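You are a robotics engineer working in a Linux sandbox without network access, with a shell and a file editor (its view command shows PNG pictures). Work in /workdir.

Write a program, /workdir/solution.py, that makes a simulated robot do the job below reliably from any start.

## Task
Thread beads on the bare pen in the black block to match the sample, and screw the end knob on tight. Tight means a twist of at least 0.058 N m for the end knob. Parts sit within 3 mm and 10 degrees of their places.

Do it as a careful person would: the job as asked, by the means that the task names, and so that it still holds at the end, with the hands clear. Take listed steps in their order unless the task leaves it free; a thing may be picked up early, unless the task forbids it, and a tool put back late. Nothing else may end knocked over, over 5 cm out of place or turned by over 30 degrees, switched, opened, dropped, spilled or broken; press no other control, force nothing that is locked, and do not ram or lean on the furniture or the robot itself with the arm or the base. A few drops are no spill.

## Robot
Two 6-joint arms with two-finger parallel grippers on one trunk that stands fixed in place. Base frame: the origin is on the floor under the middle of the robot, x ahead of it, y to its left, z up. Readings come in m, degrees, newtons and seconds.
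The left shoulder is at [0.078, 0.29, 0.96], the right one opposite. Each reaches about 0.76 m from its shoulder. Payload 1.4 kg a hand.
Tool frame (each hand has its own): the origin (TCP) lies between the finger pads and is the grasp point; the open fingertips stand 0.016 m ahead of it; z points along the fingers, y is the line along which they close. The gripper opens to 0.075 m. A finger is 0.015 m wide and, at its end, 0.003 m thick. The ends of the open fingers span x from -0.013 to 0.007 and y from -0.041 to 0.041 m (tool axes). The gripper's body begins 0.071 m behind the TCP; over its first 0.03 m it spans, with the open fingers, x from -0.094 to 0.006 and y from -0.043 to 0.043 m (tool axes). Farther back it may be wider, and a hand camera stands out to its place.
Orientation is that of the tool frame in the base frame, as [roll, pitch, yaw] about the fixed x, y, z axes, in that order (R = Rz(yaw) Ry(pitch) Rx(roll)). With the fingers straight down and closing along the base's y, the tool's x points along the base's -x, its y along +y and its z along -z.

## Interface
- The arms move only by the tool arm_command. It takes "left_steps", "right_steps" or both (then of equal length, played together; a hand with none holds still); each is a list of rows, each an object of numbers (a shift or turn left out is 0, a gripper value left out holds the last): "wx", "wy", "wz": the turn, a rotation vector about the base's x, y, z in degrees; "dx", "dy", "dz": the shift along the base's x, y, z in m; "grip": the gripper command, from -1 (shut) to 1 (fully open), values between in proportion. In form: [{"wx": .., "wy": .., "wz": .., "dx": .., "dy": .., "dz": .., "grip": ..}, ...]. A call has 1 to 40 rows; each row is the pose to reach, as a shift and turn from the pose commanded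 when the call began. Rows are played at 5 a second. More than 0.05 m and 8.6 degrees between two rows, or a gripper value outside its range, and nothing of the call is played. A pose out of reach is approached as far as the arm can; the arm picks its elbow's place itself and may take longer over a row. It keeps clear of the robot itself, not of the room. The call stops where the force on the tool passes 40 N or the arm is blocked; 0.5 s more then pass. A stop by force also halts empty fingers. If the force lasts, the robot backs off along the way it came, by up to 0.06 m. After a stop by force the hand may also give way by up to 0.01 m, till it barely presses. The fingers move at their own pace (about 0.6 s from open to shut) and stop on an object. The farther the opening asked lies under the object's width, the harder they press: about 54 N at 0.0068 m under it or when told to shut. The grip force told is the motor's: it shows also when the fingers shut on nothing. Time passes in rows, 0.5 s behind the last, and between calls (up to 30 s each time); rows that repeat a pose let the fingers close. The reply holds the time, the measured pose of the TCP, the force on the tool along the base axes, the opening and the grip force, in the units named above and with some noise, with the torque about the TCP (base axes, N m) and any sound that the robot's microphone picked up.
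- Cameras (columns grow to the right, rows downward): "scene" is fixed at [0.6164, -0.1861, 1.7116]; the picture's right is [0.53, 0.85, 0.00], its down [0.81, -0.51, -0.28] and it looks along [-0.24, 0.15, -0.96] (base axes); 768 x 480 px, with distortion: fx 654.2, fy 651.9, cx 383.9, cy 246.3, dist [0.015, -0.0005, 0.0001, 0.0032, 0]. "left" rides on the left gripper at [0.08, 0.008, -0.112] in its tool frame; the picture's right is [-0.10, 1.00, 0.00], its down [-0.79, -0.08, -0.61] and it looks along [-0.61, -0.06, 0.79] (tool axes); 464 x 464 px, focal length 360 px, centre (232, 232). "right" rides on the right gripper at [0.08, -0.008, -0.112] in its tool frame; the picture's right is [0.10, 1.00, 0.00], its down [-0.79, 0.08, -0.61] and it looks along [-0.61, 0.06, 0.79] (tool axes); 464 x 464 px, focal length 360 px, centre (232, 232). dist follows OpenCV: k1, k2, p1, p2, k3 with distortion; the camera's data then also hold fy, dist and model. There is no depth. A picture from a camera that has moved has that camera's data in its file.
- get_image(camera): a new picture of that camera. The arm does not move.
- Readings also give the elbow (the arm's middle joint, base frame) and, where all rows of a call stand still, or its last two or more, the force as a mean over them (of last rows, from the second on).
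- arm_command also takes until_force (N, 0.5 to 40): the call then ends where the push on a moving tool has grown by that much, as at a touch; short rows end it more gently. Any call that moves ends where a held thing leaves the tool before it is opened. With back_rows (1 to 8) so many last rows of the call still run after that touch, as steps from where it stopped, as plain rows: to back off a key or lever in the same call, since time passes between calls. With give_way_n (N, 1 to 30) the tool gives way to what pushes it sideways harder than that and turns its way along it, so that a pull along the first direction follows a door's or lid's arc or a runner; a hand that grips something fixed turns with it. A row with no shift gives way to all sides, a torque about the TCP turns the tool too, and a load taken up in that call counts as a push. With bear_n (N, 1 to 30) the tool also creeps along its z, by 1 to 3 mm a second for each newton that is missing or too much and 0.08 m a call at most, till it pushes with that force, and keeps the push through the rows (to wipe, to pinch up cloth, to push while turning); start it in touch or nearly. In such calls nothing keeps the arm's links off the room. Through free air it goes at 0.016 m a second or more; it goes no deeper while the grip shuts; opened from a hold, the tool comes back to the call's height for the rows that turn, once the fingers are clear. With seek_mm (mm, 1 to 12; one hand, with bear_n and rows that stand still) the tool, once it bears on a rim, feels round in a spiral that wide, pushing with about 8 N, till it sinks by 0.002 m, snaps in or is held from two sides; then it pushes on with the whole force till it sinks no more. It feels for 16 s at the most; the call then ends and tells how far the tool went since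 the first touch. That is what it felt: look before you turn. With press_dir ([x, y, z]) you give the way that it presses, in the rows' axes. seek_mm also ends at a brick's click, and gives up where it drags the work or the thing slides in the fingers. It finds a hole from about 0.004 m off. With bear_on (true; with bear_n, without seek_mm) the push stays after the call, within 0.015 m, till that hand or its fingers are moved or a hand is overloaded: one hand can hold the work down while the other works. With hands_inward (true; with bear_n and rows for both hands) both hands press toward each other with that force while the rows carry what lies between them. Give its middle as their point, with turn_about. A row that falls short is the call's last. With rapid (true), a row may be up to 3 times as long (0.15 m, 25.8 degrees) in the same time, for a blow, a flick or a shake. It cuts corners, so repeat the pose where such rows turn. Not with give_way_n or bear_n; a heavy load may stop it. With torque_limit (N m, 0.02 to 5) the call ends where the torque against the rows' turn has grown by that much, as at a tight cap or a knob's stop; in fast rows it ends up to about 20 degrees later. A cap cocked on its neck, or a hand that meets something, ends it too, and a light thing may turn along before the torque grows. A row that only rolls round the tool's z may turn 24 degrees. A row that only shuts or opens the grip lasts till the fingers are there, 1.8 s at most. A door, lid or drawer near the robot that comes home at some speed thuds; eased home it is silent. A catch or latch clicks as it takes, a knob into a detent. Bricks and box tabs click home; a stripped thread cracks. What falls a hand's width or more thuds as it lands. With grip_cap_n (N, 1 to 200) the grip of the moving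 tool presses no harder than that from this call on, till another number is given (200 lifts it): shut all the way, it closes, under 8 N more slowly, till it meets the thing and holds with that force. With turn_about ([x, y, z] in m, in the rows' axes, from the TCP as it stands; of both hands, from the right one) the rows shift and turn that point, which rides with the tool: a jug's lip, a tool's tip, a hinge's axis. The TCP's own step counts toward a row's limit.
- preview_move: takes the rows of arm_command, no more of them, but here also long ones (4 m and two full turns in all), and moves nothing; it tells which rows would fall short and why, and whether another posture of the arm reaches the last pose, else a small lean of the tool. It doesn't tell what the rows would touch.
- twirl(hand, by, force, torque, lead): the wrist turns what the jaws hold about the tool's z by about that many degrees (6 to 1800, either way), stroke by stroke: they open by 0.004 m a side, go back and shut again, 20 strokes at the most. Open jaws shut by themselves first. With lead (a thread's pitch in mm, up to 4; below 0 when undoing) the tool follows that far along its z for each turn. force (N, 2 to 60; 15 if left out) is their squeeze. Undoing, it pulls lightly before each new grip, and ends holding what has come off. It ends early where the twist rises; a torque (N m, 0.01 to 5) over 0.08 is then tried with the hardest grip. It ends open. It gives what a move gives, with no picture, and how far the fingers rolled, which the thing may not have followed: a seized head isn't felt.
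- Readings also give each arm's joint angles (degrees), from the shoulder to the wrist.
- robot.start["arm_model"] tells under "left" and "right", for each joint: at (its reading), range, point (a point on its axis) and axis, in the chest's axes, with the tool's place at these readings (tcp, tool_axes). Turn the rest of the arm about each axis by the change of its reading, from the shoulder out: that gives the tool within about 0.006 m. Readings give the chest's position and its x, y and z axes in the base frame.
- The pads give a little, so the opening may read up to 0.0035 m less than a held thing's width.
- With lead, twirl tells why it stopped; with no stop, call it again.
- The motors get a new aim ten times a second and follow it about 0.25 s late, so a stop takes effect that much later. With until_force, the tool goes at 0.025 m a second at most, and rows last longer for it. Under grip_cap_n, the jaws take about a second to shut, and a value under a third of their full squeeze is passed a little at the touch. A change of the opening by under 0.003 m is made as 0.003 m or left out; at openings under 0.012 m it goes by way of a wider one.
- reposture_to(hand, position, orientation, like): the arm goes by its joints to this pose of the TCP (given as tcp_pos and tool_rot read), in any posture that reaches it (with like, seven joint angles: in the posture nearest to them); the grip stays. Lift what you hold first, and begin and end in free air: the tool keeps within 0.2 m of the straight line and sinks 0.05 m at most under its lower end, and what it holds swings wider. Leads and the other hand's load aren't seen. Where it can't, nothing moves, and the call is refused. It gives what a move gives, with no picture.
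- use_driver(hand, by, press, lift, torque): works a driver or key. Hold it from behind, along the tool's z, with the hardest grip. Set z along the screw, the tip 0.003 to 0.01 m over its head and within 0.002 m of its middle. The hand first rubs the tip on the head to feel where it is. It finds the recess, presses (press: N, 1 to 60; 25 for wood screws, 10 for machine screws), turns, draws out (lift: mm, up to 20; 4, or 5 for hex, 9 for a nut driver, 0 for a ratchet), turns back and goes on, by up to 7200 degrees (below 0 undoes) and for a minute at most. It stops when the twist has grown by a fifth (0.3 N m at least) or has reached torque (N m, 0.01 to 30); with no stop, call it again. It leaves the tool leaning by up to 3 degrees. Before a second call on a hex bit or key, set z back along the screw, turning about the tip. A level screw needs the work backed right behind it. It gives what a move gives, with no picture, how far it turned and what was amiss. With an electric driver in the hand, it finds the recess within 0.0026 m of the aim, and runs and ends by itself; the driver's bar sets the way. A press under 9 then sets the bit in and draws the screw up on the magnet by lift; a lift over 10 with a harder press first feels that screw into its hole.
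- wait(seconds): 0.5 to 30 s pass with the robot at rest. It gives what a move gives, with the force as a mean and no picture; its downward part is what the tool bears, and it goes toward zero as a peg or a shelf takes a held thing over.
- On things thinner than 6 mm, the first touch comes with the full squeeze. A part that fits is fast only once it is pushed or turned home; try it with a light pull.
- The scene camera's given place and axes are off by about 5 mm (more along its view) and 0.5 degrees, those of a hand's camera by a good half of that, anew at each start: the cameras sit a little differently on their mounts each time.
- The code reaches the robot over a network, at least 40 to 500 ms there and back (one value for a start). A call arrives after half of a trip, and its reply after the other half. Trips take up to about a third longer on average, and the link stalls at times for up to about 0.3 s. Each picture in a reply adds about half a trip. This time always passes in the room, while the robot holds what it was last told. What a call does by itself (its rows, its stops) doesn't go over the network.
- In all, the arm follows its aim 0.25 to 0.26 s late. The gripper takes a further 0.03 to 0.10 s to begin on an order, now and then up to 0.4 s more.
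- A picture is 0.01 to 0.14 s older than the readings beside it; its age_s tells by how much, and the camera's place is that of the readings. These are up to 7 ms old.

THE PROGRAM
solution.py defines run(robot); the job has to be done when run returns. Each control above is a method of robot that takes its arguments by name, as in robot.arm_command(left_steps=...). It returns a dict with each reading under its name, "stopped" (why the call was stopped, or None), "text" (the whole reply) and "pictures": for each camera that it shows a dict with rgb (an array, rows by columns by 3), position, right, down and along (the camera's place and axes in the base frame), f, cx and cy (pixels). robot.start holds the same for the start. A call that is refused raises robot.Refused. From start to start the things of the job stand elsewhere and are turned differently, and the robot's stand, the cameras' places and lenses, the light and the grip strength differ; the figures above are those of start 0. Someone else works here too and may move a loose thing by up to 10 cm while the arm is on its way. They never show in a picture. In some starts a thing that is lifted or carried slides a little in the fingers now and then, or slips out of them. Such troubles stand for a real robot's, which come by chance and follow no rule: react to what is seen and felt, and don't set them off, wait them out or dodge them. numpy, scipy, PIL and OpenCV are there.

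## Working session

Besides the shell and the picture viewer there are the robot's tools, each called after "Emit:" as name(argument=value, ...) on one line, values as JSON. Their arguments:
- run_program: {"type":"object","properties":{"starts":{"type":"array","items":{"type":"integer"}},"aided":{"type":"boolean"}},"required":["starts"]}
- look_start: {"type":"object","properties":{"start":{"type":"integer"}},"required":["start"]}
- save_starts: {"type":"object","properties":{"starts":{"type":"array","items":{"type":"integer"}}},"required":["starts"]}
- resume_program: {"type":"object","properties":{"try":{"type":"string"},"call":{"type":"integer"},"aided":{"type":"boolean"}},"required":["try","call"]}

Start 0 reads:
clock: 0.0
left_tcp_pos: [0.3014, 0.1474, 1.0028]
left_tool_rot: [179.7, 0.4, 179.9]
left_contact_force: [-0.4, 0.4, 0.3]
left_ft_torque: [-0.01, -0.01, -0.01]
left_gripper_width: 0.075
left_grasp_force: 0.1
left_joint angles: [28.4, 11.2, 0.0, 87.0, 81.6, 90.4, 28.3]
left_elbow: [0.1228, 0.2661, 1.2192]
right_tcp_pos: [0.2573, -0.0951, 1.0021]
right_tool_rot: [-179.9, 0.4, -179.7]
right_contact_force: [-0.8, -0.1, 0.0]
right_ft_torque: [-0.02, -0.01, 0.01]
right_gripper_width: 0.075
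right_grasp_force: 0.0
right_joint angles: [40.5, 9.7, 0.0, 89.0, 81.2, 90.4, 40.3]
right_elbow: [0.109, -0.2579, 1.2199]
chest position: [-0.0, -0.0001, 0.96]
chest axes: [[1.0, 0.0, 0.0], [0.0, 1.0, 0.0], [0.0, 0.0, 1.0]]
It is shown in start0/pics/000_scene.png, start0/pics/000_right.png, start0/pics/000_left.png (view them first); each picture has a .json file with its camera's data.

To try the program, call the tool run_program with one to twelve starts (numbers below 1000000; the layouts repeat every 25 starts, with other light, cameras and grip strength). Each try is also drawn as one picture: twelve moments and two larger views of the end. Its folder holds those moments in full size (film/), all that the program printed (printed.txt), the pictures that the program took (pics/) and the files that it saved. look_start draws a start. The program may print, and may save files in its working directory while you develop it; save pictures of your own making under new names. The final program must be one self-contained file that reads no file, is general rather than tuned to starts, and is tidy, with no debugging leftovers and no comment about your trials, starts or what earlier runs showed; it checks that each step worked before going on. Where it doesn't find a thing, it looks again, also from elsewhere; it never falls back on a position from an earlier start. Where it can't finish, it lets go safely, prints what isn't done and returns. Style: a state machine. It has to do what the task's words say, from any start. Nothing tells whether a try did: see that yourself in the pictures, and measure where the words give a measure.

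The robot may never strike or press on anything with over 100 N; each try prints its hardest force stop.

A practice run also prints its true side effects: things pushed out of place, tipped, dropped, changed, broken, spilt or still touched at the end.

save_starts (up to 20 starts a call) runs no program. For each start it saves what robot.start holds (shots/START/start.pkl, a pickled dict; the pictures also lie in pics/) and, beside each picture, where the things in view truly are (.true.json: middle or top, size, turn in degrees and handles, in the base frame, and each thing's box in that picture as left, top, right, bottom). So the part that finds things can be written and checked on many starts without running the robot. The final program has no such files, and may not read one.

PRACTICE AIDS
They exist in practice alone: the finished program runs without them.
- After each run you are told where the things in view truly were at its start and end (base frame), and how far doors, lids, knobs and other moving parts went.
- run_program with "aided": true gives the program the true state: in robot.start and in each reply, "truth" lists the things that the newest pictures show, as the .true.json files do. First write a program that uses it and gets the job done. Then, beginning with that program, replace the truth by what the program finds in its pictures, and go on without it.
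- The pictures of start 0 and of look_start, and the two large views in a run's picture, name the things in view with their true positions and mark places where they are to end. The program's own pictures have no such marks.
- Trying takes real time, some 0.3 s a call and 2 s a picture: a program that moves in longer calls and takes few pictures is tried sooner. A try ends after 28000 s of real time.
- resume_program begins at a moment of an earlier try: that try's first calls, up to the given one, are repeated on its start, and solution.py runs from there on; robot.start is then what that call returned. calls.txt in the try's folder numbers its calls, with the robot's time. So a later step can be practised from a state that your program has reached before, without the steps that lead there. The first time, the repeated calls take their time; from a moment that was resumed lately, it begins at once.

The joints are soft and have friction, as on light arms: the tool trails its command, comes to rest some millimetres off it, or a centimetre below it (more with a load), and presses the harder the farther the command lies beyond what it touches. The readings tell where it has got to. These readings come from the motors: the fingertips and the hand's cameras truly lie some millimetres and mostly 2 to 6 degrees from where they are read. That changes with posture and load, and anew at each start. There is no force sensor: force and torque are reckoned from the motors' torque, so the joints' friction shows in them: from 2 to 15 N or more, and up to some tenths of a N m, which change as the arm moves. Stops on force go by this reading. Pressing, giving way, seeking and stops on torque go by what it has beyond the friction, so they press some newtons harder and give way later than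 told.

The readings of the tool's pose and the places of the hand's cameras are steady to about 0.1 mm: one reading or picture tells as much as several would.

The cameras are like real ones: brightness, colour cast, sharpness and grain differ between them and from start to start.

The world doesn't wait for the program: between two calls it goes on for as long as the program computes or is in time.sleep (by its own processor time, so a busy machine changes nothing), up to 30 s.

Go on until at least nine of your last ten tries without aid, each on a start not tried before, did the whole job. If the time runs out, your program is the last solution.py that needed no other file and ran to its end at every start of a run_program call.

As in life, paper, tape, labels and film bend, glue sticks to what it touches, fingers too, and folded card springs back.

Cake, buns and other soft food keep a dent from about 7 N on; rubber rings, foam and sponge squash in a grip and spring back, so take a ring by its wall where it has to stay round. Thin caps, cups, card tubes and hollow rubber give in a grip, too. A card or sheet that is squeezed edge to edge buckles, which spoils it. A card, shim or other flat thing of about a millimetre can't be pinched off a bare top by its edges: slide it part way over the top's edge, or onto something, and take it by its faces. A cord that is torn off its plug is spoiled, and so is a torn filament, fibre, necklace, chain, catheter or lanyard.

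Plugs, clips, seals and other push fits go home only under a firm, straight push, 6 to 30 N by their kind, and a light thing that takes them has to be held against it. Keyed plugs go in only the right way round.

```bash
cd /workdir; ls -laR . | head -50; cat start0/pics/*.json; nproc; free -g; python3 -c "import numpy, scipy, cv2, PIL; print(numpy.__version__, scipy.__version__, cv2.__version__, PIL.__version__)"; python3 --version
```

```text
.:
total 16
drwxr-xr-x  4 agent agent 4096 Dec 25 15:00 .
drwxr-xr-x 22 root  root  4096 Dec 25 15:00 ..
drwxr-xr-x  2 agent agent 4096 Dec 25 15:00 pics
drwxr-xr-x  3 agent agent 4096 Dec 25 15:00 start0

./pics:
total 8
drwxr-xr-x 2 agent agent 4096 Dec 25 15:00 .
drwxr-xr-x 4 agent agent 4096 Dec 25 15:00 ..

./start0:
total 12
drwxr-xr-x 3 agent agent 4096 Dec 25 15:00 .
drwxr-xr-x 4 agent agent 4096 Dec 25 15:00 ..
drwxr-xr-x 2 agent agent 4096 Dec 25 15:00 pics

./start0/pics:
total 1008
drwxr-xr-x 2 agent agent   4096 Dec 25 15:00 .
drwxr-xr-x 3 agent agent   4096 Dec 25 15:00 ..
-rw-r--r-- 1 agent agent    197 Jan  1  1970 000_left.json
-rw-r--r-- 1 agent agent 253313 Jan  1  1970 000_left.png
-rw-r--r-- 1 agent agent    199 Jan  1  1970 000_right.json
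-rw-r--r-- 1 agent agent 259551 Jan  1  1970 000_right.png
-rw-r--r-- 1 agent agent    275 Jan  1  1970 000_scene.json
-rw-r--r-- 1 agent agent 495200 Jan  1  1970 000_scene.png
{"position": [0.2207, 0.1541, 1.1135], "right": [0.0977, 0.9952, 0.0057], "down": [0.7819, -0.0803, 0.6183], "along": [0.6157, -0.056, -0.786], "f": 360.5, "cx": 232.0, "cy": 232.0, "age_s": 0.033}{"position": [0.1778, -0.1038, 1.1134], "right": [-0.1033, 0.9947, -0.0033], "down": [0.7818, 0.0831, 0.618], "along": [0.6149, 0.0612, -0.7862], "f": 360.5, "cx": 232.0, "cy": 232.0, "age_s": 0.029}{"position": [0.6164, -0.1861, 1.7116], "right": [0.5341, 0.8454, 0.0], "down": [0.8117, -0.5128, -0.2798], "along": [-0.2365, 0.1494, -0.9601], "f": 654.2, "cx": 383.9, "cy": 246.3, "fy": 651.9, "dist": [0.015, -0.0005, 0.0001, 0.0032, 0], "model": "radial", "age_s": 0.096}2
               total        used        free      shared  buff/cache   available
Mem:               3           0           3           0           0           3
Swap:              0           0           0
2.3.5 1.16.1 4.12.0 12.3.0
Python 3.13.15
```

View /workdir/start0/pics/000_scene.png

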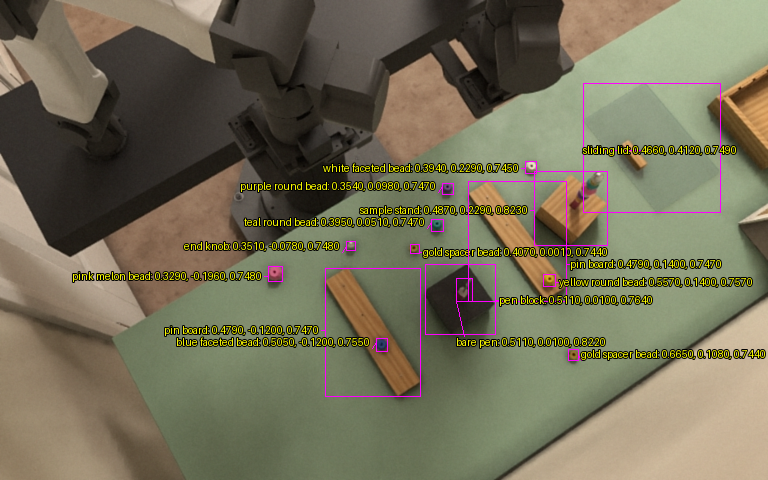

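View /workdir/start0/pics/000_right.png

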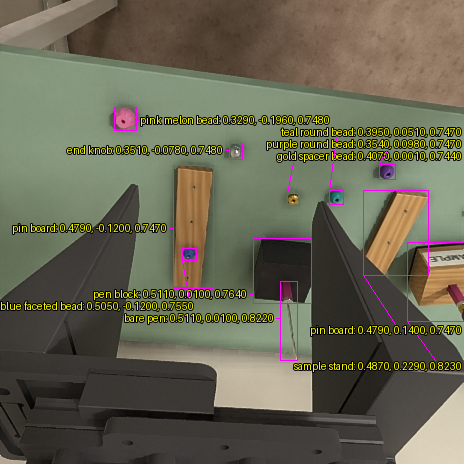

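View /workdir/start0/pics/000_left.png

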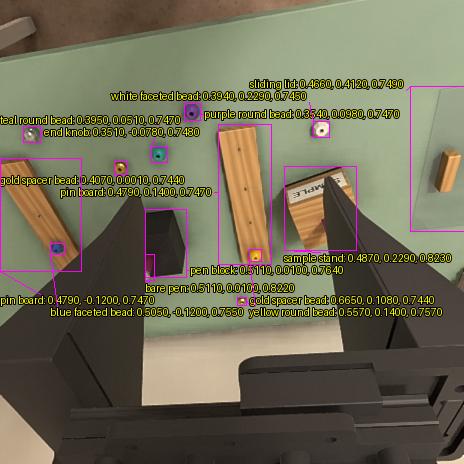

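Emit:
save_starts(starts=[0,1,2,3,4,5,6,7,8,9,10,11,12,13,14,15,16,17,18,19])

```text
shots/0: start.pkl, pics/000_scene.true.json, pics/000_right.true.json, pics/000_left.true.json
shots/1: start.pkl, pics/000_scene.true.json, pics/000_right.true.json, pics/000_left.true.json
shots/2: start.pkl, pics/000_scene.true.json, pics/000_right.true.json, pics/000_left.true.json
shots/3: start.pkl, pics/000_scene.true.json, pics/000_right.true.json, pics/000_left.true.json
shots/4: start.pkl, pics/000_scene.true.json, pics/000_right.true.json, pics/000_left.true.json
shots/5: start.pkl, pics/000_scene.true.json, pics/000_right.true.json, pics/000_left.true.json
shots/6: start.pkl, pics/000_scene.true.json, pics/000_right.true.json, pics/000_left.true.json
shots/7: start.pkl, pics/000_scene.true.json, pics/000_right.true.json, pics/000_left.true.json
shots/8: start.pkl, pics/000_scene.true.json, pics/000_right.true.json, pics/000_left.true.json
shots/9: start.pkl, pics/000_scene.true.json, pics/000_right.true.json, pics/000_left.true.json
shots/10: start.pkl, pics/000_scene.true.json, pics/000_right.true.json, pics/000_left.true.json
shots/11: start.pkl, pics/000_scene.true.json, pics/000_right.true.json, pics/000_left.true.json
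shots/12: start.pkl, pics/000_scene.true.json, pics/000_right.true.json, pics/000_left.true.json
shots/13: start.pkl, pics/000_scene.true.json, pics/000_right.true.json, pics/000_left.true.json
shots/14: start.pkl, pics/000_scene.true.json, pics/000_right.true.json, pics/000_left.true.json
shots/15: start.pkl, pics/000_scene.true.json, pics/000_right.true.json, pics/000_left.true.json
shots/16: start.pkl, pics/000_scene.true.json, pics/000_right.true.json, pics/000_left.true.json
shots/17: start.pkl, pics/000_scene.true.json, pics/000_right.true.json, pics/000_left.true.json
shots/18: start.pkl, pics/000_scene.true.json, pics/000_right.true.json, pics/000_left.true.json
shots/19: start.pkl, pics/000_scene.true.json, pics/000_right.true.json, pics/000_left.true.json
```

```bash
cd /workdir; ls -R shots/0; cat shots/0/pics/000_scene.true.json; echo; python3 -c "
import pickle
d=pickle.load(open('shots/0/start.pkl','rb'))
for k,v in d.items():
    if k=='pictures':
        for c,p in v.items(): print(c,{a:(b if a!='rgb' else b.shape) for a,b in p.items()})
    else: print(k,repr(v))
"
```

```text
shots/0:
pics
start.pkl

shots/0/pics:
000_left.json
000_left.png
000_left.true.json
000_right.json
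000_right.png
000_right.true.json
000_scene.json
000_scene.png
000_scene.true.json
{"time_s": 0.0, "things": [{"name": "gold spacer bead", "centre": [0.407, 0.001, 0.744], "size": [0.014, 0.014, 0.008], "yaw": -122.0, "tilt": 0, "foot_top_z": [0.74, 0.748], "box": [410, 244, 419, 253]}, {"name": "purple round bead", "centre": [0.354, 0.098, 0.747], "size": [0.017, 0.017, 0.014], "yaw": -84.0, "tilt": 0, "foot_top_z": [0.74, 0.754], "box": [442, 183, 453, 194]}, {"name": "white faceted bead", "centre": [0.394, 0.229, 0.745], "size": [0.018, 0.018, 0.01], "yaw": 21.0, "tilt": 0, "foot_top_z": [0.74, 0.75], "box": [525, 161, 536, 173]}, {"name": "pink melon bead", "centre": [0.329, -0.196, 0.748], "size": [0.022, 0.022, 0.017], "yaw": -31.0, "tilt": 0, "foot_top_z": [0.74, 0.757], "box": [268, 266, 282, 281]}, {"name": "teal round bead", "centre": [0.395, 0.051, 0.747], "size": [0.017, 0.017, 0.014], "yaw": 113.0, "tilt": 0, "foot_top_z": [0.74, 0.754], "box": [431, 219, 443, 231]}, {"name": "gold spacer bead", "centre": [0.665, 0.108, 0.744], "size": [0.014, 0.014, 0.008], "yaw": -4.0, "tilt": 0, "foot_top_z": [0.74, 0.748], "box": [568, 349, 578, 360]}, {"name": "end knob", "centre": [0.351, -0.078, 0.748], "size": [0.014, 0.014, 0.015], "yaw": -58.0, "tilt": 0, "foot_top_z": [0.74, 0.755], "box": [346, 241, 355, 250]}, {"name": "sample stand", "centre": [0.487, 0.229, 0.823], "size": [0.07, 0.07, 0.167], "yaw": -76.0, "tilt": 0, "foot_top_z": [0.74, 0.907], "box": [534, 171, 607, 245]}, {"name": "pin board", "centre": [0.479, 0.14, 0.747], "size": [0.04, 0.2, 0.015], "yaw": -90.0, "tilt": 0, "foot_top_z": [0.74, 0.755], "box": [468, 181, 566, 301]}, {"name": "bare pen", "centre": [0.511, 0.01, 0.822], "size": [0.013, 0.013, 0.152], "yaw": -90.0, "tilt": 0, "foot_top_z":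 [0.746, 0.898], "box": [456, 278, 472, 301]}, {"name": "pin board", "centre": [0.479, -0.12, 0.747], "size": [0.04, 0.2, 0.015], "yaw": -90.0, "tilt": 0, "foot_top_z": [0.74, 0.755], "box": [325, 268, 420, 396]}, {"name": "pen block", "centre": [0.511, 0.01, 0.764], "size": [0.07, 0.07, 0.048], "yaw": -90.0, "tilt": 0, "foot_top_z": [0.74, 0.788], "box": [425, 264, 495, 334]}, {"name": "blue faceted bead", "centre": [0.505, -0.12, 0.755], "size": [0.018, 0.018, 0.01], "yaw": -90.0, "tilt": 0, "foot_top_z": [0.75, 0.76], "box": [376, 338, 387, 351]}, {"name": "yellow round bead", "centre": [0.557, 0.14, 0.757], "size": [0.017, 0.017, 0.014], "yaw": -90.0, "tilt": 0, "foot_top_z": [0.75, 0.764], "box": [543, 274, 555, 286]}, {"name": "sliding lid", "centre": [0.466, 0.412, 0.749], "size": [0.188, 0.126, 0.019], "yaw": 0.0, "tilt": 0, "foot_top_z": [0.74, 0.759], "box": [583, 83, 720, 212]}]}
stopped None
text 'clock: 0.0\nleft_tcp_pos: [0.3014, 0.1474, 1.0028]\nleft_tool_rot: [179.7, 0.4, 179.9]\nleft_contact_force: [-0.4, 0.4, 0.3]\nleft_ft_torque: [-0.01, -0.01, -0.01]\nleft_gripper_width: 0.075\nleft_grasp_force: 0.1\nleft_joint angles: [28.4, 11.2, 0.0, 87.0, 81.6, 90.4, 28.3]\nleft_elbow: [0.1228, 0.2661, 1.2192]\nright_tcp_pos: [0.2573, -0.0951, 1.0021]\nright_tool_rot: [-179.9, 0.4, -179.7]\nright_contact_force: [-0.8, -0.1, 0.0]\nright_ft_torque: [-0.02, -0.01, 0.01]\nright_gripper_width: 0.075\nright_grasp_force: 0.0\nright_joint angles: [40.5, 9.7, 0.0, 89.0, 81.2, 90.4, 40.3]\nright_elbow: [0.109, -0.2579, 1.2199]\nchest position: [-0.0, -0.0001, 0.96]\nchest axes: [[1.0, 0.0, 0.0], [0.0, 1.0, 0.0], [0.0, 0.0, 1.0]]'
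clock 0.0
left_tcp_pos [0.3014, 0.1474, 1.0028]
left_tool_rot [179.7, 0.4, 179.9]
left_contact_force [-0.4, 0.4, 0.3]
left_ft_torque [-0.01, -0.01, -0.01]
left_gripper_width 0.075
left_grasp_force 0.1
left_joint angles [28.4, 11.2, 0.0, 87.0, 81.6, 90.4, 28.3]
left_elbow [0.1228, 0.2661, 1.2192]
right_tcp_pos [0.2573, -0.0951, 1.0021]
right_tool_rot [-179.9, 0.4, -179.7]
right_contact_force [-0.8, -0.1, 0.0]
right_ft_torque [-0.02, -0.01, 0.01]
right_gripper_width 0.075
right_grasp_force 0.0
right_joint angles [40.5, 9.7, 0.0, 89.0, 81.2, 90.4, 40.3]
right_elbow [0.109, -0.2579, 1.2199]
chest position [-0.0, -0.0001, 0.96]
chest axes [[1.0, 0.0, 0.0], [0.0, 1.0, 0.0], [0.0, 0.0, 1.0]]
scene {'position': array([ 0.6164, -0.1861,  1.7116]), 'right': array([0.5341, 0.8454, 0.    ]), 'down': array([ 0.8117, -0.5128, -0.2798]), 'along': array([-0.2365,  0.1494, -0.9601]), 'f': 654.2, 'cx': 383.9, 'cy': 246.3, 'fy': 651.9, 'dist': array([ 0.015 , -0.0005,  0.0001,  0.0032,  0.    ]), 'model': 'radial', 'age_s': 0.096, 'rgb': (480, 768, 3)}
right {'position': array([ 0.1778, -0.1038,  1.1134]), 'right': array([-0.1033,  0.9947, -0.0033]), 'down': array([0.7818, 0.0831, 0.618 ]), 'along': array([ 0.6149,  0.0612, -0.7862]), 'f': 360.5, 'cx': 232.0, 'cy': 232.0, 'age_s': 0.029, 'rgb': (464, 464, 3)}
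left {'position': array([0.2207, 0.1541, 1.1135]), 'right': array([0.0977, 0.9952, 0.0057]), 'down': array([ 0.7819, -0.0803,  0.6183]), 'along': array([ 0.6157, -0.056 , -0.786 ]), 'f': 360.5, 'cx': 232.0, 'cy': 232.0, 'age_s': 0.033, 'rgb': (464, 464, 3)}
arm_model {'left': {'at': [28.38, 11.25, 0.0, 86.97, 81.56, 90.44, 28.29], 'range': [[-148.0, 173.0], [-88.0, 118.0], [0.0, 0.0], [2.0, 175.0], [-88.0, 88.0], [2.0, 178.0], [-118.0, 118.0]], 'point': [[0.06, 0.3, -0.0409], [0.0776, 0.2905, 0.0], [0.0776, 0.2905, 0.0], [0.1229, 0.266, 0.2589], [0.3438, 0.1467, 0.2833], [0.3788, 0.1278, 0.2094], [0.3443, 0.1467, 0.174]], 'axis': [[0.0, 0.0, -1.0], [0.4753, 0.8798, 0.0], [0.0, 0.0, 0.0], [0.4753, 0.8798, 0.0], [0.4753, 0.8798, 0.0], [0.8798, -0.4753, 0.0038], [-0.0069, -0.0049, 1.0]], 'slides': [False, False, False, False, False, False, False], 'tcp': [0.3012, 0.1474, 0.0427], 'tool_axes': [[-1.0, 0.0014, -0.0069], [0.0014, 1.0, 0.0049], [0.0069, 0.0049, -1.0]]}, 'right': {'at': [40.54, 9.69, 0.0, 88.95, 81.16, 90.36, 40.29], 'range': [[-148.0, 173.0], [-88.0, 118.0], [0.0, 0.0], [2.0, 175.0], [-88.0, 88.0], [2.0, 178.0], [-118.0, 118.0]], 'point': [[0.06, -0.3, -0.0409], [0.0752, -0.287, 0.0], [0.0752, -0.287, 0.0], [0.109, -0.2581, 0.2602], [0.2999, -0.0948, 0.2827], [0.3301, -0.069, 0.2089], [0.3003, -0.0947, 0.1734]], 'axis': [[0.0, 0.0, 1.0], [-0.65, 0.7599, 0.0], [0.0, 0.0, 0.0], [-0.65, 0.7599, 0.0], [-0.65, 0.7599, 0.0], [-0.7599, -0.65, -0.0034], [0.0067, -0.0026, -1.0]], 'slides': [False, False, False, False, False, False, False], 'tcp': [0.2572, -0.0953, 0.0421], 'tool_axes': [[-1.0, -0.0044, -0.0067], [-0.0044, 1.0, -0.0026], [0.0067, -0.0026, -1.0]]}}
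```

Emit:
save_starts(starts=[20,21,22,23,24])

```text
shots/20: start.pkl, pics/000_scene.true.json, pics/000_right.true.json, pics/000_left.true.json
shots/21: start.pkl, pics/000_scene.true.json, pics/000_right.true.json, pics/000_left.true.json
shots/22: start.pkl, pics/000_scene.true.json, pics/000_right.true.json, pics/000_left.true.json
shots/23: start.pkl, pics/000_scene.true.json, pics/000_right.true.json, pics/000_left.true.json
shots/24: start.pkl, pics/000_scene.true.json, pics/000_right.true.json, pics/000_left.true.json
```

```bash
cd /workdir; python3 -c "
import json,pickle
for s in range(25):
    t={}
    L=[]
    for c in ['scene','left','right']:
        for th in json.load(open(f'shots/{s}/pics/000_{c}.true.json'))['things']:
            k=(th['name'],tuple(th['centre']))
            if k not in t: t[k]=(th,[c[0]])
            else: t[k][1].append(c[0])
    d=pickle.load(open(f'shots/{s}/start.pkl','rb'))
    print('==',s,d['scene']['position'],d['left_tcp_pos'],d['right_tcp_pos'],d['chest position'])
    if s<7:
      for k,(th,cs) in sorted(t.items()):
        print('  ',th['name'],th['centre'],th['size'],th['yaw'],th['tilt'],th['foot_top_z'],''.join(cs))
"
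```

```text
Traceback (most recent call last):
  File "<string>", line 12, in <module>
    print('==',s,d['scene']['position'],d['left_tcp_pos'],d['right_tcp_pos'],d['chest position'])
                 ~^^^^^^^^^
KeyError: 'scene'
```

```bash
cd /workdir; mkdir -p dev; python3 -c "
import pickle,numpy as np
from PIL import Image
for g in range(3):
  ims=[pickle.load(open(f'shots/{s}/start.pkl','rb'))['scene']['rgb'] for s in range(g*6,g*6+6)]
  Image.fromarray(np.vstack([np.hstack(ims[i:i+2]) for i in (0,2,4)])).save(f'dev/sc{g}.png')
"
```

```text
Traceback (most recent call last):
  File "<string>", line 5, in <module>
    ims=[pickle.load(open(f'shots/{s}/start.pkl','rb'))['scene']['rgb'] for s in range(g*6,g*6+6)]
         ~~~~~~~~~~~~~~~~~~~~~~~~~~~~~~~~~~~~~~~~~~~~~~^^^^^^^^^
KeyError: 'scene'
```

View /workdir/dev/sc0.png

```text
The path /workdir/dev/sc0.png does not exist. Please provide a valid path.
```

```bash
cd /workdir; python3 -c "
import json,pickle
for s in range(25):
    t={}
    L=[]
    for c in ['scene','left','right']:
        for th in json.load(open(f'shots/{s}/pics/000_{c}.true.json'))['things']:
            k=(th['name'],tuple(th['centre']))
            if k not in t: t[k]=(th,[c[0]])
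            else: t[k][1].append(c[0])
    d=pickle.load(open(f'shots/{s}/start.pkl','rb'))
    print('==',s,d['pictures']['scene']['position'],d['left_tcp_pos'],d['right_tcp_pos'],d['chest position'])
    if s<7:
      for k,(th,cs) in sorted(t.items()):
        print('  ',th['name'],th['centre'],th['size'],th['yaw'],th['tilt'],th['foot_top_z'],''.join(cs))
"
python3 -c "
import pickle,numpy as np
from PIL import Image
for g in range(4):
  ims=[pickle.load(open(f'shots/{s}/start.pkl','rb'))['pictures']['scene']['rgb'] for s in range(g*6,g*6+6)]
  Image.fromarray(np.vstack([np.hstack(ims[i:i+2]) for i in (0,2,4)])).save(f'dev/sc{g}.png')
"
```

```text
== 0 [ 0.6164 -0.1861  1.7116] [0.3014, 0.1474, 1.0028] [0.2573, -0.0951, 1.0021] [-0.0, -0.0001, 0.96]
   bare pen [0.511, 0.01, 0.822] [0.013, 0.013, 0.152] -90.0 0 [0.746, 0.898] slr
   blue faceted bead [0.505, -0.12, 0.755] [0.018, 0.018, 0.01] -90.0 0 [0.75, 0.76] slr
   end knob [0.351, -0.078, 0.748] [0.014, 0.014, 0.015] -58.0 0 [0.74, 0.755] slr
   gold spacer bead [0.407, 0.001, 0.744] [0.014, 0.014, 0.008] -122.0 0 [0.74, 0.748] slr
   gold spacer bead [0.665, 0.108, 0.744] [0.014, 0.014, 0.008] -4.0 0 [0.74, 0.748] slr
   pen block [0.511, 0.01, 0.764] [0.07, 0.07, 0.048] -90.0 0 [0.74, 0.788] slr
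   pin board [0.479, -0.12, 0.747] [0.04, 0.2, 0.015] -90.0 0 [0.74, 0.755] slr
   pin board [0.479, 0.14, 0.747] [0.04, 0.2, 0.015] -90.0 0 [0.74, 0.755] slr
   pink melon bead [0.329, -0.196, 0.748] [0.022, 0.022, 0.017] -31.0 0 [0.74, 0.757] slr
   purple round bead [0.354, 0.098, 0.747] [0.017, 0.017, 0.014] -84.0 0 [0.74, 0.754] slr
   sample stand [0.487, 0.229, 0.823] [0.07, 0.07, 0.167] -76.0 0 [0.74, 0.907] slr
   sliding lid [0.466, 0.412, 0.749] [0.188, 0.126, 0.019] 0.0 0 [0.74, 0.759] slr
   teal round bead [0.395, 0.051, 0.747] [0.017, 0.017, 0.014] 113.0 0 [0.74, 0.754] slr
   white faceted bead [0.394, 0.229, 0.745] [0.018, 0.018, 0.01] 21.0 0 [0.74, 0.75] slr
   yellow round bead [0.557, 0.14, 0.757] [0.017, 0.017, 0.014] -90.0 0 [0.75, 0.764] slr
== 1 [ 0.5477 -0.3532  1.6597] [0.303, 0.1407, 1.0026] [0.2953, -0.1533, 1.0022] [-0.0002, -0.0002, 0.9602]
   bare pen [0.511, -0.04, 0.822] [0.013, 0.013, 0.152] -90.0 0 [0.746, 0.898] slr
   blue faceted bead [0.505, -0.17, 0.755] [0.018, 0.018, 0.01] -90.0 0 [0.75, 0.76] slr
   end knob [0.678, -0.039, 0.748] [0.014, 0.014, 0.015] -51.0 0 [0.74, 0.755] slr
   gold spacer bead [0.355, 0.029, 0.744] [0.014, 0.014, 0.008] 132.0 0 [0.74, 0.748] slr
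   gold spacer bead [0.409, -0.229, 0.744] [0.014, 0.014, 0.008] 81.0 0 [0.74, 0.748] slr
   pen block [0.511, -0.04, 0.764] [0.07, 0.07, 0.048] -90.0 0 [0.74, 0.788] slr
   pin board [0.479, -0.17, 0.747] [0.04, 0.2, 0.015] -90.0 0 [0.74, 0.755] slr
   pin board [0.479, 0.09, 0.747] [0.04, 0.2, 0.015] -90.0 0 [0.74, 0.755] slr
   pink melon bead [0.601, -0.033, 0.748] [0.022, 0.022, 0.017] -105.0 0 [0.74, 0.757] slr
   purple round bead [0.339, -0.129, 0.747] [0.017, 0.017, 0.014] -64.0 0 [0.74, 0.754] slr
   sample stand [0.632, 0.181, 0.823] [0.07, 0.07, 0.167] -101.0 0 [0.74, 0.907] slr
   sliding lid [0.466, 0.362, 0.749] [0.188, 0.126, 0.019] 0.0 0 [0.74, 0.759] slr
   teal round bead [0.446, 0.017, 0.747] [0.017, 0.017, 0.014] -159.0 0 [0.74, 0.754] slr
   white faceted bead [0.38, -0.061, 0.745] [0.018, 0.018, 0.01] 146.0 0 [0.74, 0.75] slr
   yellow round bead [0.557, 0.09, 0.757] [0.017, 0.017, 0.014] -90.0 0 [0.75, 0.764] slr
== 2 [ 0.0186 -0.0163  1.4848] [0.2613, 0.0781, 1.0032] [0.2947, -0.155, 1.002] [0.0, -0.0, 0.96]
   bare pen [0.461, -0.04, 0.822] [0.013, 0.013, 0.152] -90.0 0 [0.746, 0.898] slr
   blue faceted bead [0.455, -0.17, 0.755] [0.018, 0.018, 0.01] -90.0 0 [0.75, 0.76] slr
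   end knob [0.434, 0.038, 0.748] [0.014, 0.014, 0.015] -144.0 0 [0.74, 0.755] slr
   gold spacer bead [0.271, -0.001, 0.744] [0.014, 0.014, 0.008] 160.0 0 [0.74, 0.748] slr
   gold spacer bead [0.603, -0.096, 0.744] [0.014, 0.014, 0.008] -130.0 0 [0.74, 0.748] slr
   pen block [0.461, -0.04, 0.764] [0.07, 0.07, 0.048] -90.0 0 [0.74, 0.788] slr
   pin board [0.429, -0.17, 0.747] [0.04, 0.2, 0.015] -90.0 0 [0.74, 0.755] slr
   pin board [0.429, 0.09, 0.747] [0.04, 0.2, 0.015] -90.0 0 [0.74, 0.755] slr
   pink melon bead [0.291, -0.22, 0.748] [0.022, 0.022, 0.017] 38.0 0 [0.74, 0.757] slr
   purple round bead [0.276, 0.064, 0.747] [0.017, 0.017, 0.014] 37.0 0 [0.74, 0.754] slr
   sample stand [0.566, 0.192, 0.823] [0.07, 0.07, 0.167] -55.0 0 [0.74, 0.907] slr
   sliding lid [0.416, 0.362, 0.749] [0.188, 0.126, 0.019] 0.0 0 [0.74, 0.759] slr
   teal round bead [0.376, -0.075, 0.747] [0.017, 0.017, 0.014] -141.0 0 [0.74, 0.754] slr
   white faceted bead [0.346, -0.12, 0.745] [0.018, 0.018, 0.01] 10.0 0 [0.74, 0.75] slr
   yellow round bead [0.507, 0.09, 0.757] [0.017, 0.017, 0.014] -90.0 0 [0.75, 0.764] slr
== 3 [ 0.8442 -0.122   1.7782] [0.3044, 0.1343, 1.0036] [0.2961, -0.1571, 1.0026] [-0.0001, -0.0001, 0.9602]
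   bare pen [0.531, 0.121, 0.822] [0.013, 0.013, 0.152] -45.0 0 [0.746, 0.898] slr
   blue faceted bead [0.619, 0.025, 0.755] [0.018, 0.018, 0.01] -45.0 0 [0.75, 0.76] slr
   end knob [0.525, 0.027, 0.748] [0.014, 0.014, 0.015] -166.0 0 [0.74, 0.755] slr
   gold spacer bead [0.489, -0.034, 0.744] [0.014, 0.014, 0.008] 12.0 0 [0.74, 0.748] slr
   gold spacer bead [0.586, -0.136, 0.744] [0.014, 0.014, 0.008] -146.0 0 [0.74, 0.748] slr
   pen block [0.531, 0.121, 0.764] [0.07, 0.07, 0.048] -45.0 0 [0.74, 0.788] slr
   pin board [0.416, 0.19, 0.747] [0.04, 0.2, 0.015] -45.0 0 [0.74, 0.755] slr
   pin board [0.6, 0.006, 0.747] [0.04, 0.2, 0.015] -45.0 0 [0.74, 0.755] slr
   pink melon bead [0.443, 0.07, 0.748] [0.022, 0.022, 0.017] 35.0 0 [0.74, 0.757] slr
   purple round bead [0.538, 0.203, 0.747] [0.017, 0.017, 0.014] 83.0 0 [0.74, 0.754] slr
   sample stand [0.475, 0.35, 0.823] [0.07, 0.07, 0.167] -49.0 0 [0.74, 0.907] slr
   sliding lid [0.215, 0.373, 0.749] [0.188, 0.126, 0.019] 45.0 0 [0.74, 0.759] slr
   teal round bead [0.41, 0.029, 0.747] [0.017, 0.017, 0.014] 28.0 0 [0.74, 0.754] slr
   white faceted bead [0.439, -0.036, 0.745] [0.018, 0.018, 0.01] 118.0 0 [0.74, 0.75] slr
   yellow round bead [0.472, 0.245, 0.757] [0.017, 0.017, 0.014] -45.0 0 [0.75, 0.764] slr
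== 4 [ 0.4896 -0.3784  1.7411] [0.2986, 0.1501, 1.0034] [0.2556, -0.0986, 1.0019] [0.0001, -0.0001, 0.9599]
   bare pen [0.461, 0.06, 0.822] [0.013, 0.013, 0.152] -90.0 0 [0.746, 0.898] slr
   blue faceted bead [0.455, -0.07, 0.755] [0.018, 0.018, 0.01] -90.0 0 [0.75, 0.76] slr
   end knob [0.558, -0.045, 0.748] [0.014, 0.014, 0.015] 156.0 0 [0.74, 0.755] slr
   gold spacer bead [0.362, -0.196, 0.744] [0.014, 0.014, 0.008] 24.0 0 [0.74, 0.748] slr
   gold spacer bead [0.402, 0.141, 0.744] [0.014, 0.014, 0.008] 85.0 0 [0.74, 0.748] slr
   pen block [0.461, 0.06, 0.764] [0.07, 0.07, 0.048] -90.0 0 [0.74, 0.788] slr
   pin board [0.429, -0.07, 0.747] [0.04, 0.2, 0.015] -90.0 0 [0.74, 0.755] slr
   pin board [0.429, 0.19, 0.747] [0.04, 0.2, 0.015] -90.0 0 [0.74, 0.755] slr
   pink melon bead [0.38, 0.065, 0.748] [0.022, 0.022, 0.017] -6.0 0 [0.74, 0.757] slr
   purple round bead [0.293, 0.108, 0.747] [0.017, 0.017, 0.014] -106.0 0 [0.74, 0.754] slr
   sample stand [0.614, 0.231, 0.823] [0.07, 0.07, 0.167] -64.0 0 [0.74, 0.907] slr
   sliding lid [0.416, 0.462, 0.749] [0.188, 0.126, 0.019] 0.0 0 [0.74, 0.759] slr
   teal round bead [0.424, 0.299, 0.747] [0.017, 0.017, 0.014] -112.0 0 [0.74, 0.754] slr
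   white faceted bead [0.281, 0.036, 0.745] [0.018, 0.018, 0.01] -172.0 0 [0.74, 0.75] slr
   yellow round bead [0.507, 0.19, 0.757] [0.017, 0.017, 0.014] -90.0 0 [0.75, 0.764] slr
== 5 [ 0.5239 -0.1393  1.7683] [0.2972, 0.1501, 1.003] [0.3062, -0.1347, 1.0024] [0.0001, -0.0001, 0.9599]
   bare pen [0.461, 0.06, 0.822] [0.013, 0.013, 0.152] -90.0 0 [0.746, 0.898] slr
   blue faceted bead [0.455, -0.07, 0.755] [0.018, 0.018, 0.01] -90.0 0 [0.75, 0.76] slr
   end knob [0.48, -0.144, 0.748] [0.014, 0.014, 0.015] 179.0 0 [0.74, 0.755] slr
   gold spacer bead [0.312, 0.256, 0.744] [0.014, 0.014, 0.008] 74.0 0 [0.74, 0.748] slr
   gold spacer bead [0.383, 0.019, 0.744] [0.014, 0.014, 0.008] -133.0 0 [0.74, 0.748] slr
   pen block [0.461, 0.06, 0.764] [0.07, 0.07, 0.048] -90.0 0 [0.74, 0.788] slr
   pin board [0.429, -0.07, 0.747] [0.04, 0.2, 0.015] -90.0 0 [0.74, 0.755] slr
   pin board [0.429, 0.19, 0.747] [0.04, 0.2, 0.015] -90.0 0 [0.74, 0.755] slr
   pink melon bead [0.243, -0.045, 0.748] [0.022, 0.022, 0.017] -62.0 0 [0.74, 0.757] slr
   purple round bead [0.34, 0.06, 0.747] [0.017, 0.017, 0.014] 3.0 0 [0.74, 0.754] slr
   sample stand [0.411, 0.319, 0.823] [0.07, 0.07, 0.167] -62.0 0 [0.74, 0.907] slr
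   sliding lid [0.416, 0.462, 0.749] [0.188, 0.126, 0.019] 0.0 0 [0.74, 0.759] slr
   teal round bead [0.518, -0.003, 0.747] [0.017, 0.017, 0.014] -174.0 0 [0.74, 0.754] slr
   white faceted bead [0.564, -0.025, 0.745] [0.018, 0.018, 0.01] 15.0 0 [0.74, 0.75] slr
   yellow round bead [0.507, 0.19, 0.757] [0.017, 0.017, 0.014] -90.0 0 [0.75, 0.764] slr
== 6 [-0.273  -0.1953  1.3801] [0.3009, 0.1484, 1.0033] [0.2618, -0.0746, 1.0035] [0.0001, 0.0001, 0.9601]
   bare pen [0.511, 0.06, 0.822] [0.013, 0.013, 0.152] -90.0 0 [0.746, 0.898] slr
   blue faceted bead [0.505, -0.07, 0.755] [0.018, 0.018, 0.01] -90.0 0 [0.75, 0.76] slr
   end knob [0.353, -0.007, 0.748] [0.014, 0.014, 0.015] -10.0 0 [0.74, 0.755] slr
   gold spacer bead [0.436, 0.107, 0.744] [0.014, 0.014, 0.008] 61.0 0 [0.74, 0.748] slr
   gold spacer bead [0.544, -0.015, 0.744] [0.014, 0.014, 0.008] -180.0 0 [0.74, 0.748] slr
   pen block [0.511, 0.06, 0.764] [0.07, 0.07, 0.048] -90.0 0 [0.74, 0.788] slr
   pin board [0.479, -0.07, 0.747] [0.04, 0.2, 0.015] -90.0 0 [0.74, 0.755] slr
   pin board [0.479, 0.19, 0.747] [0.04, 0.2, 0.015] -90.0 0 [0.74, 0.755] slr
   pink melon bead [0.411, -0.137, 0.748] [0.022, 0.022, 0.017] 125.0 0 [0.74, 0.757] slr
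   purple round bead [0.338, 0.128, 0.747] [0.017, 0.017, 0.014] 28.0 0 [0.74, 0.754] slr
   sample stand [0.525, 0.276, 0.823] [0.07, 0.07, 0.167] -95.0 0 [0.74, 0.907] slr
   sliding lid [0.466, 0.462, 0.749] [0.188, 0.126, 0.019] 0.0 0 [0.74, 0.759] slr
   teal round bead [0.314, -0.113, 0.747] [0.017, 0.017, 0.014] 179.0 0 [0.74, 0.754] slr
   white faceted bead [0.359, 0.07, 0.745] [0.018, 0.018, 0.01] 133.0 0 [0.74, 0.75] slr
   yellow round bead [0.557, 0.19, 0.757] [0.017, 0.017, 0.014] -90.0 0 [0.75, 0.764] slr
== 7 [ 0.0238 -0.0092  1.4884] [0.2529, 0.0989, 1.0283] [0.2908, -0.1588, 1.0021] [-0.0001, -0.0001, 0.9599]
== 8 [ 0.0016 -0.0575  1.4933] [0.3035, 0.303, 1.0018] [0.3147, -0.3919, 1.0025] [-0.0002, -0.0001, 0.96]
== 9 [ 0.3285 -0.2977  1.7455] [0.3043, 0.142, 1.0031] [0.2923, -0.1582, 1.0019] [0.0001, -0.0003, 0.96]
== 10 [ 0.6462 -0.3439  1.6887] [0.3022, 0.1391, 1.0031] [0.3078, -0.1274, 1.003] [0.0, -0.0001, 0.9601]
== 11 [ 0.0335 -0.0148  1.5017] [0.2817, 0.4354, 1.0015] [0.3043, -0.1394, 1.0026] [-0.0002, 0.0, 0.96]
== 12 [ 0.0165 -0.0146  1.4825] [0.3071, 0.2973, 1.0013] [0.2417, -0.311, 1.002] [0.0002, -0.0001, 0.9602]
== 13 [2.2100e-02 6.0000e-04 1.4862e+00] [0.26, 0.0872, 1.0033] [0.2947, -0.15, 1.0023] [0.0, -0.0001, 0.9599]
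== 14 [ 0.5198 -0.3474  1.6659] [0.3099, 0.125, 1.0035] [0.2603, -0.0864, 1.0026] [0.0, 0.0, 0.96]
== 15 [-0.0051 -0.0445  1.4794] [0.3057, 0.3032, 1.0013] [0.2552, -0.3892, 1.0023] [-0.0002, 0.0002, 0.9598]
== 16 [-0.3458 -0.0621  1.6475] [0.3069, 0.3004, 1.0023] [0.2529, -0.3023, 1.0021] [0.0001, 0.0001, 0.9602]
== 17 [0.0281 0.006  1.493 ] [0.2618, 0.4616, 1.0007] [0.2608, -0.0854, 1.0026] [-0.0, -0.0, 0.96]
== 18 [0.018  0.0089 1.4829] [0.2967, 0.1524, 1.0027] [0.2594, -0.0834, 1.0025] [-0.0001, -0.0001, 0.9601]
== 19 [-0.2105 -0.2522  1.3174] [0.2845, 0.1668, 1.0254] [0.2633, -0.0769, 1.0026] [0.0001, -0.0, 0.96]
== 20 [0.0198 0.0054 1.4818] [0.2702, 0.4516, 1.0004] [0.308, -0.1307, 1.0026] [-0.0001, 0.0002, 0.9601]
== 21 [0.2329 0.6634 1.4119] [0.259, 0.0833, 1.0031] [0.2865, -0.1719, 1.0026] [0.0, 0.0001, 0.9601]
== 22 [ 0.1583 -0.4132  2.052 ] [0.2652, 0.0732, 1.0046] [0.3266, -0.221, 1.0028] [0.0001, -0.0001, 0.9601]
== 23 [ 0.3627 -0.2902  1.7189] [0.3125, 0.2441, 1.0027] [0.2702, -0.0332, 1.0036] [-0.0001, 0.0, 0.9602]
== 24 [ 0.0149 -0.0275  1.485 ] [0.3021, 0.3027, 1.0007] [0.2333, -0.3164, 1.0018] [0.0001, -0.0002, 0.9601]
```

View /workdir/dev/sc0.png

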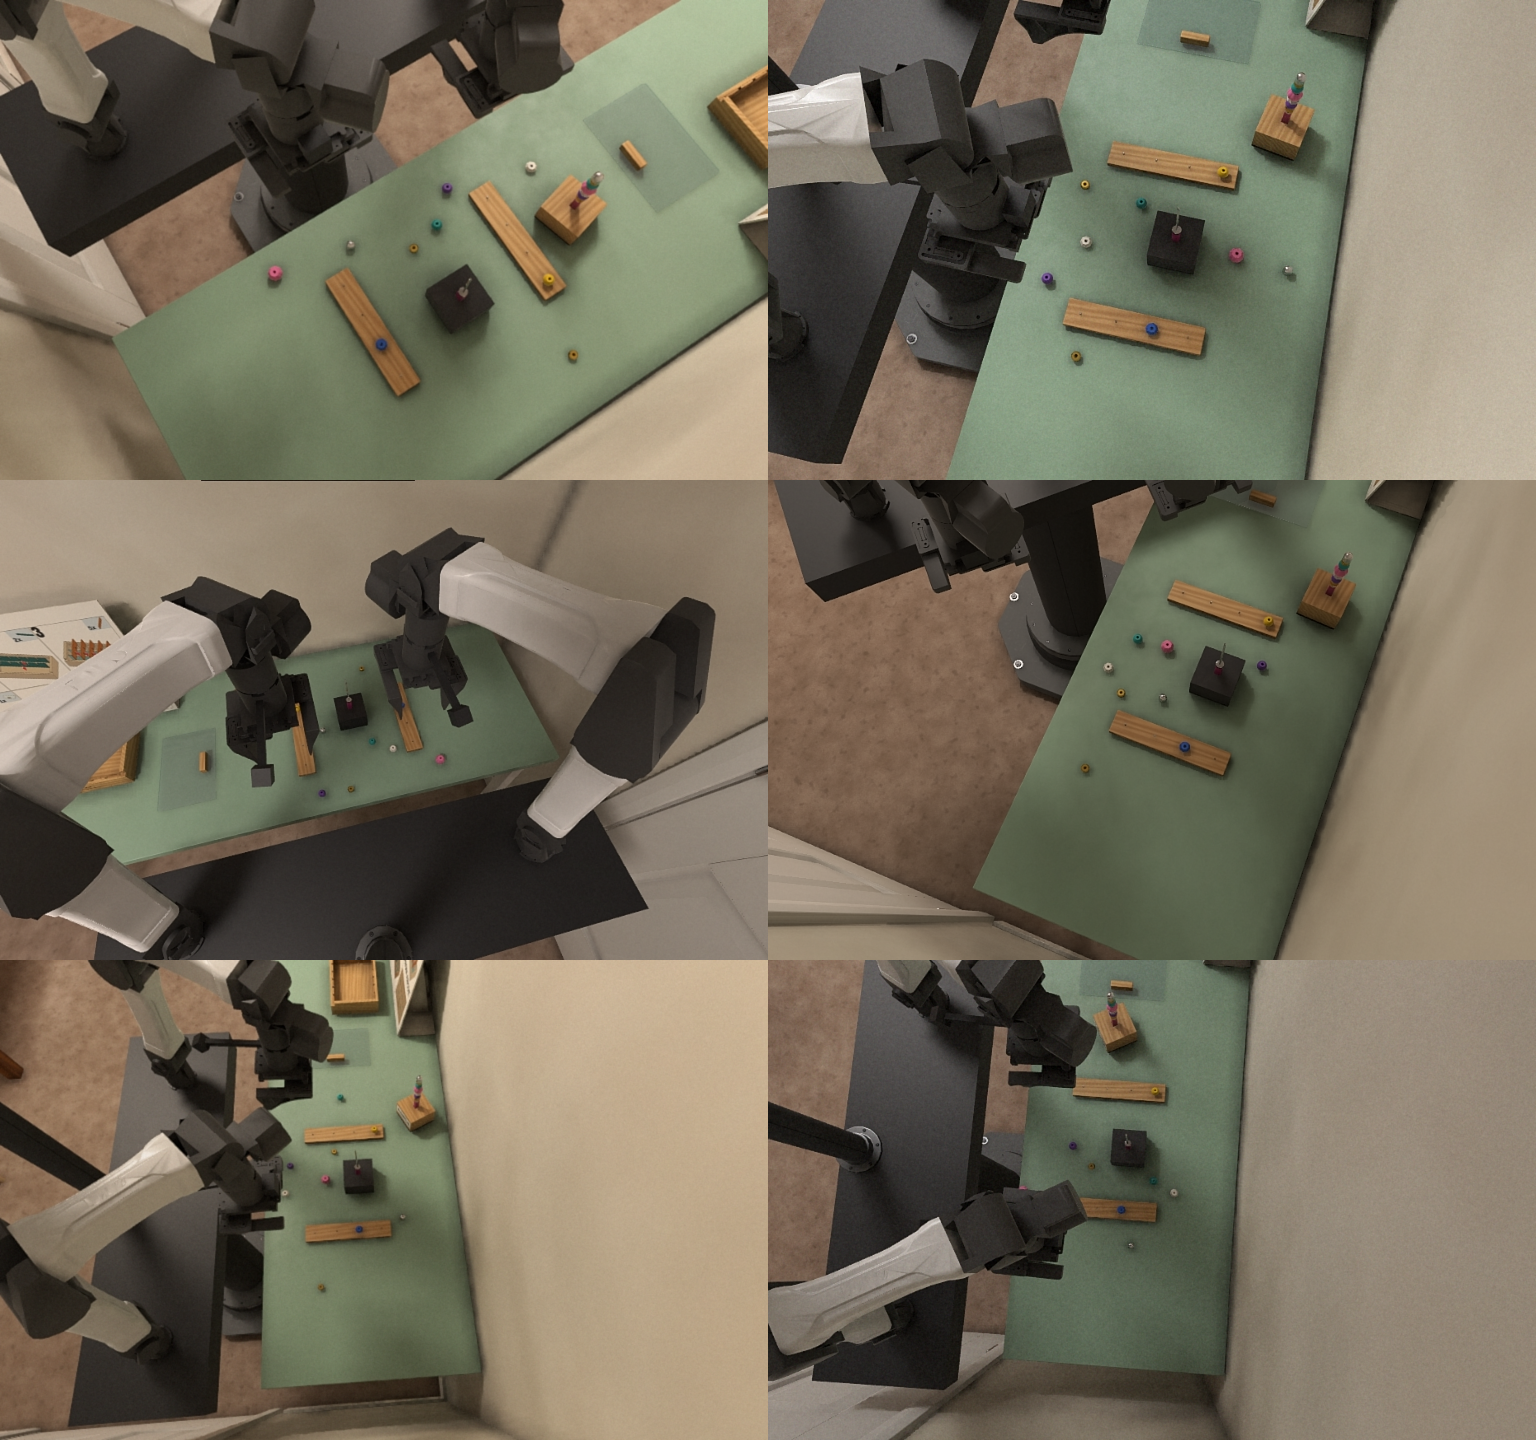

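```bash
cd /workdir; python3 -c "
import json,pickle
for s in range(25):
    t={}
    L=[]
    for c in ['scene','left','right']:
        for th in json.load(open(f'shots/{s}/pics/000_{c}.true.json'))['things']:
            k=(th['name'],tuple(th['centre']))
            if k not in t: t[k]=(th,[c[0]])
            else: t[k][1].append(c[0])
    o=[]
    for k,(th,cs) in sorted(t.items()):
        n=th['name'].split()
        if n[0] in('pin','sliding','bare'): continue
        o.append('%s(%d,%d%s)'%(n[0] if n[0]!='end' else 'knob',th['centre'][0]*1000,th['centre'][1]*1000,(',%d'%th['yaw'] if n[0] in('pen','sample') else '')+('' if th['tilt']==0 else ',T%s'%th['tilt'])+('' if th['foot_top_z'][0]==0.74 else ',z')))
    print(s,' '.join(o))
"

```

```text
0 blue(505,-120,z) knob(351,-78) gold(407,1) gold(665,108) pen(511,10,-90) pink(329,-196) purple(354,98) sample(487,229,-76) teal(395,51) white(394,229) yellow(557,140,z)
1 blue(505,-170,z) knob(678,-39) gold(355,29) gold(409,-229) pen(511,-40,-90) pink(601,-33) purple(339,-129) sample(632,181,-101) teal(446,17) white(380,-61) yellow(557,90,z)
2 blue(455,-170,z) knob(434,38) gold(271,-1) gold(603,-96) pen(461,-40,-90) pink(291,-220) purple(276,64) sample(566,192,-55) teal(376,-75) white(346,-120) yellow(507,90,z)
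3 blue(619,25,z) knob(525,27) gold(489,-34) gold(586,-136) pen(531,121,-45) pink(443,70) purple(538,203) sample(475,350,-49) teal(410,29) white(439,-36) yellow(472,245,z)
4 blue(455,-70,z) knob(558,-45) gold(362,-196) gold(402,141) pen(461,60,-90) pink(380,65) purple(293,108) sample(614,231,-64) teal(424,299) white(281,36) yellow(507,190,z)
5 blue(455,-70,z) knob(480,-144) gold(312,256) gold(383,19) pen(461,60,-90) pink(243,-45) purple(340,60) sample(411,319,-62) teal(518,-3) white(564,-25) yellow(507,190,z)
6 blue(505,-70,z) knob(353,-7) gold(436,107) gold(544,-15) pen(511,60,-90) pink(411,-137) purple(338,128) sample(525,276,-95) teal(314,-113) white(359,70) yellow(557,190,z)
7 blue(505,-170,z) knob(325,-117) gold(401,36) gold(652,-31) pen(511,-40,-90) pink(541,-262) purple(438,-63) sample(590,204,-71) teal(355,-54) white(368,166) yellow(557,90,z)
8 blue(343,-371,z) knob(286,-177) gold(330,-266) gold(412,-32) pen(439,-284,-135) pink(336,-146) purple(361,-303) teal(200,-429) white(262,-255) yellow(564,-224,z)
9 blue(555,-70,z) knob(462,75) gold(497,56) gold(555,-182) pen(561,60,-90) pink(666,44) purple(454,133) sample(525,319,-71) teal(374,138) white(390,-138) yellow(607,190,z)
10 blue(555,-120,z) knob(416,-56) gold(661,0) gold(733,-39) pen(561,10,-90) pink(469,-22) purple(380,67) sample(605,252,-51) teal(371,-79) white(482,40) yellow(607,140,z)
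11 blue(555,-120,z) knob(440,55) gold(469,-56) gold(682,-56) pen(561,10,-90) pink(677,57) purple(360,-141) white(388,-69) wooden(576,630)
12 blue(343,-371,z) knob(355,-190) gold(221,-375) gold(536,-61) pen(439,-284,-135) pink(497,-348) purple(299,-249) teal(352,-289) white(357,-409,z) yellow(564,-224,z)
13 blue(505,-170,z) knob(326,-60) gold(461,37) gold(578,-8) pen(511,-40,-90) pink(623,-112) purple(381,-73) sample(640,119,-73) teal(389,25) white(430,-34) yellow(557,90,z)
14 blue(455,-120,z) knob(463,-68) gold(300,-90) gold(416,77) pen(461,10,-90) pink(342,-56) purple(332,29) sample(599,208,-66) teal(376,58) white(616,15) yellow(507,140,z)
15 blue(343,-371,z) knob(513,-44) gold(222,-398) gold(474,-375) pen(439,-284,-135) pink(371,-240) purple(551,-291) teal(386,-329) white(307,-207) yellow(564,-224,z)
16 blue(343,-371,z) knob(378,-177) gold(341,-453) gold(560,-61) pen(439,-284,-135) pink(530,-315) purple(388,-83) teal(474,-371) white(262,-203) yellow(564,-224,z)
17 blue(573,-61,z) knob(491,-191) gold(494,131) gold(645,54) pen(561,60,-90) pink(469,273) purple(620,134) teal(522,-98,T180) white(448,77)
18 blue(455,-120,z) knob(264,-43) gold(251,59) gold(358,-73) pen(461,10,-90) pink(380,215) purple(313,275) sample(470,264,-56) teal(329,24) white(325,-19) yellow(507,140,z)
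19 blue(405,-70,z) knob(356,289) gold(414,-120) gold(531,67) pen(411,60,-90) pink(524,111) purple(594,107) sample(482,299,-101) teal(388,-12) white(314,0) yellow(457,190,z)
20 blue(532,-124,z) knob(534,85) gold(389,52) gold(431,-81,z) pen(461,60,-90) pink(285,-46) purple(281,49) sample(431,290,-59) teal(327,-165) white(404,-17) wooden(476,680) yellow(507,190,z)
21 blue(405,-170,z) knob(292,-53) gold(252,-215) gold(287,-19) pen(411,-40,-90) pink(334,-21) purple(256,-91) sample(543,190,-32) teal(395,-112) white(499,-58) yellow(457,90,z)
22 blue(455,-120,z) knob(272,-188) gold(323,-1) gold(324,-51) pen(461,10,-90) pink(448,83) purple(335,-206) sample(531,244,-85) teal(613,-201) white(630,-24) yellow(507,140,z)
23 blue(555,-20,z) knob(705,-36) gold(467,161) gold(586,43) pen(561,110,-90) pink(428,121) purple(548,212) teal(500,353) white(431,-87) yellow(607,240,z)
24 blue(343,-371,z) knob(402,-198) gold(361,-163) gold(362,-92) pen(439,-284,-135) pink(228,-210) purple(365,-306) teal(293,-173) white(410,-448) yellow(564,-224,z)
```

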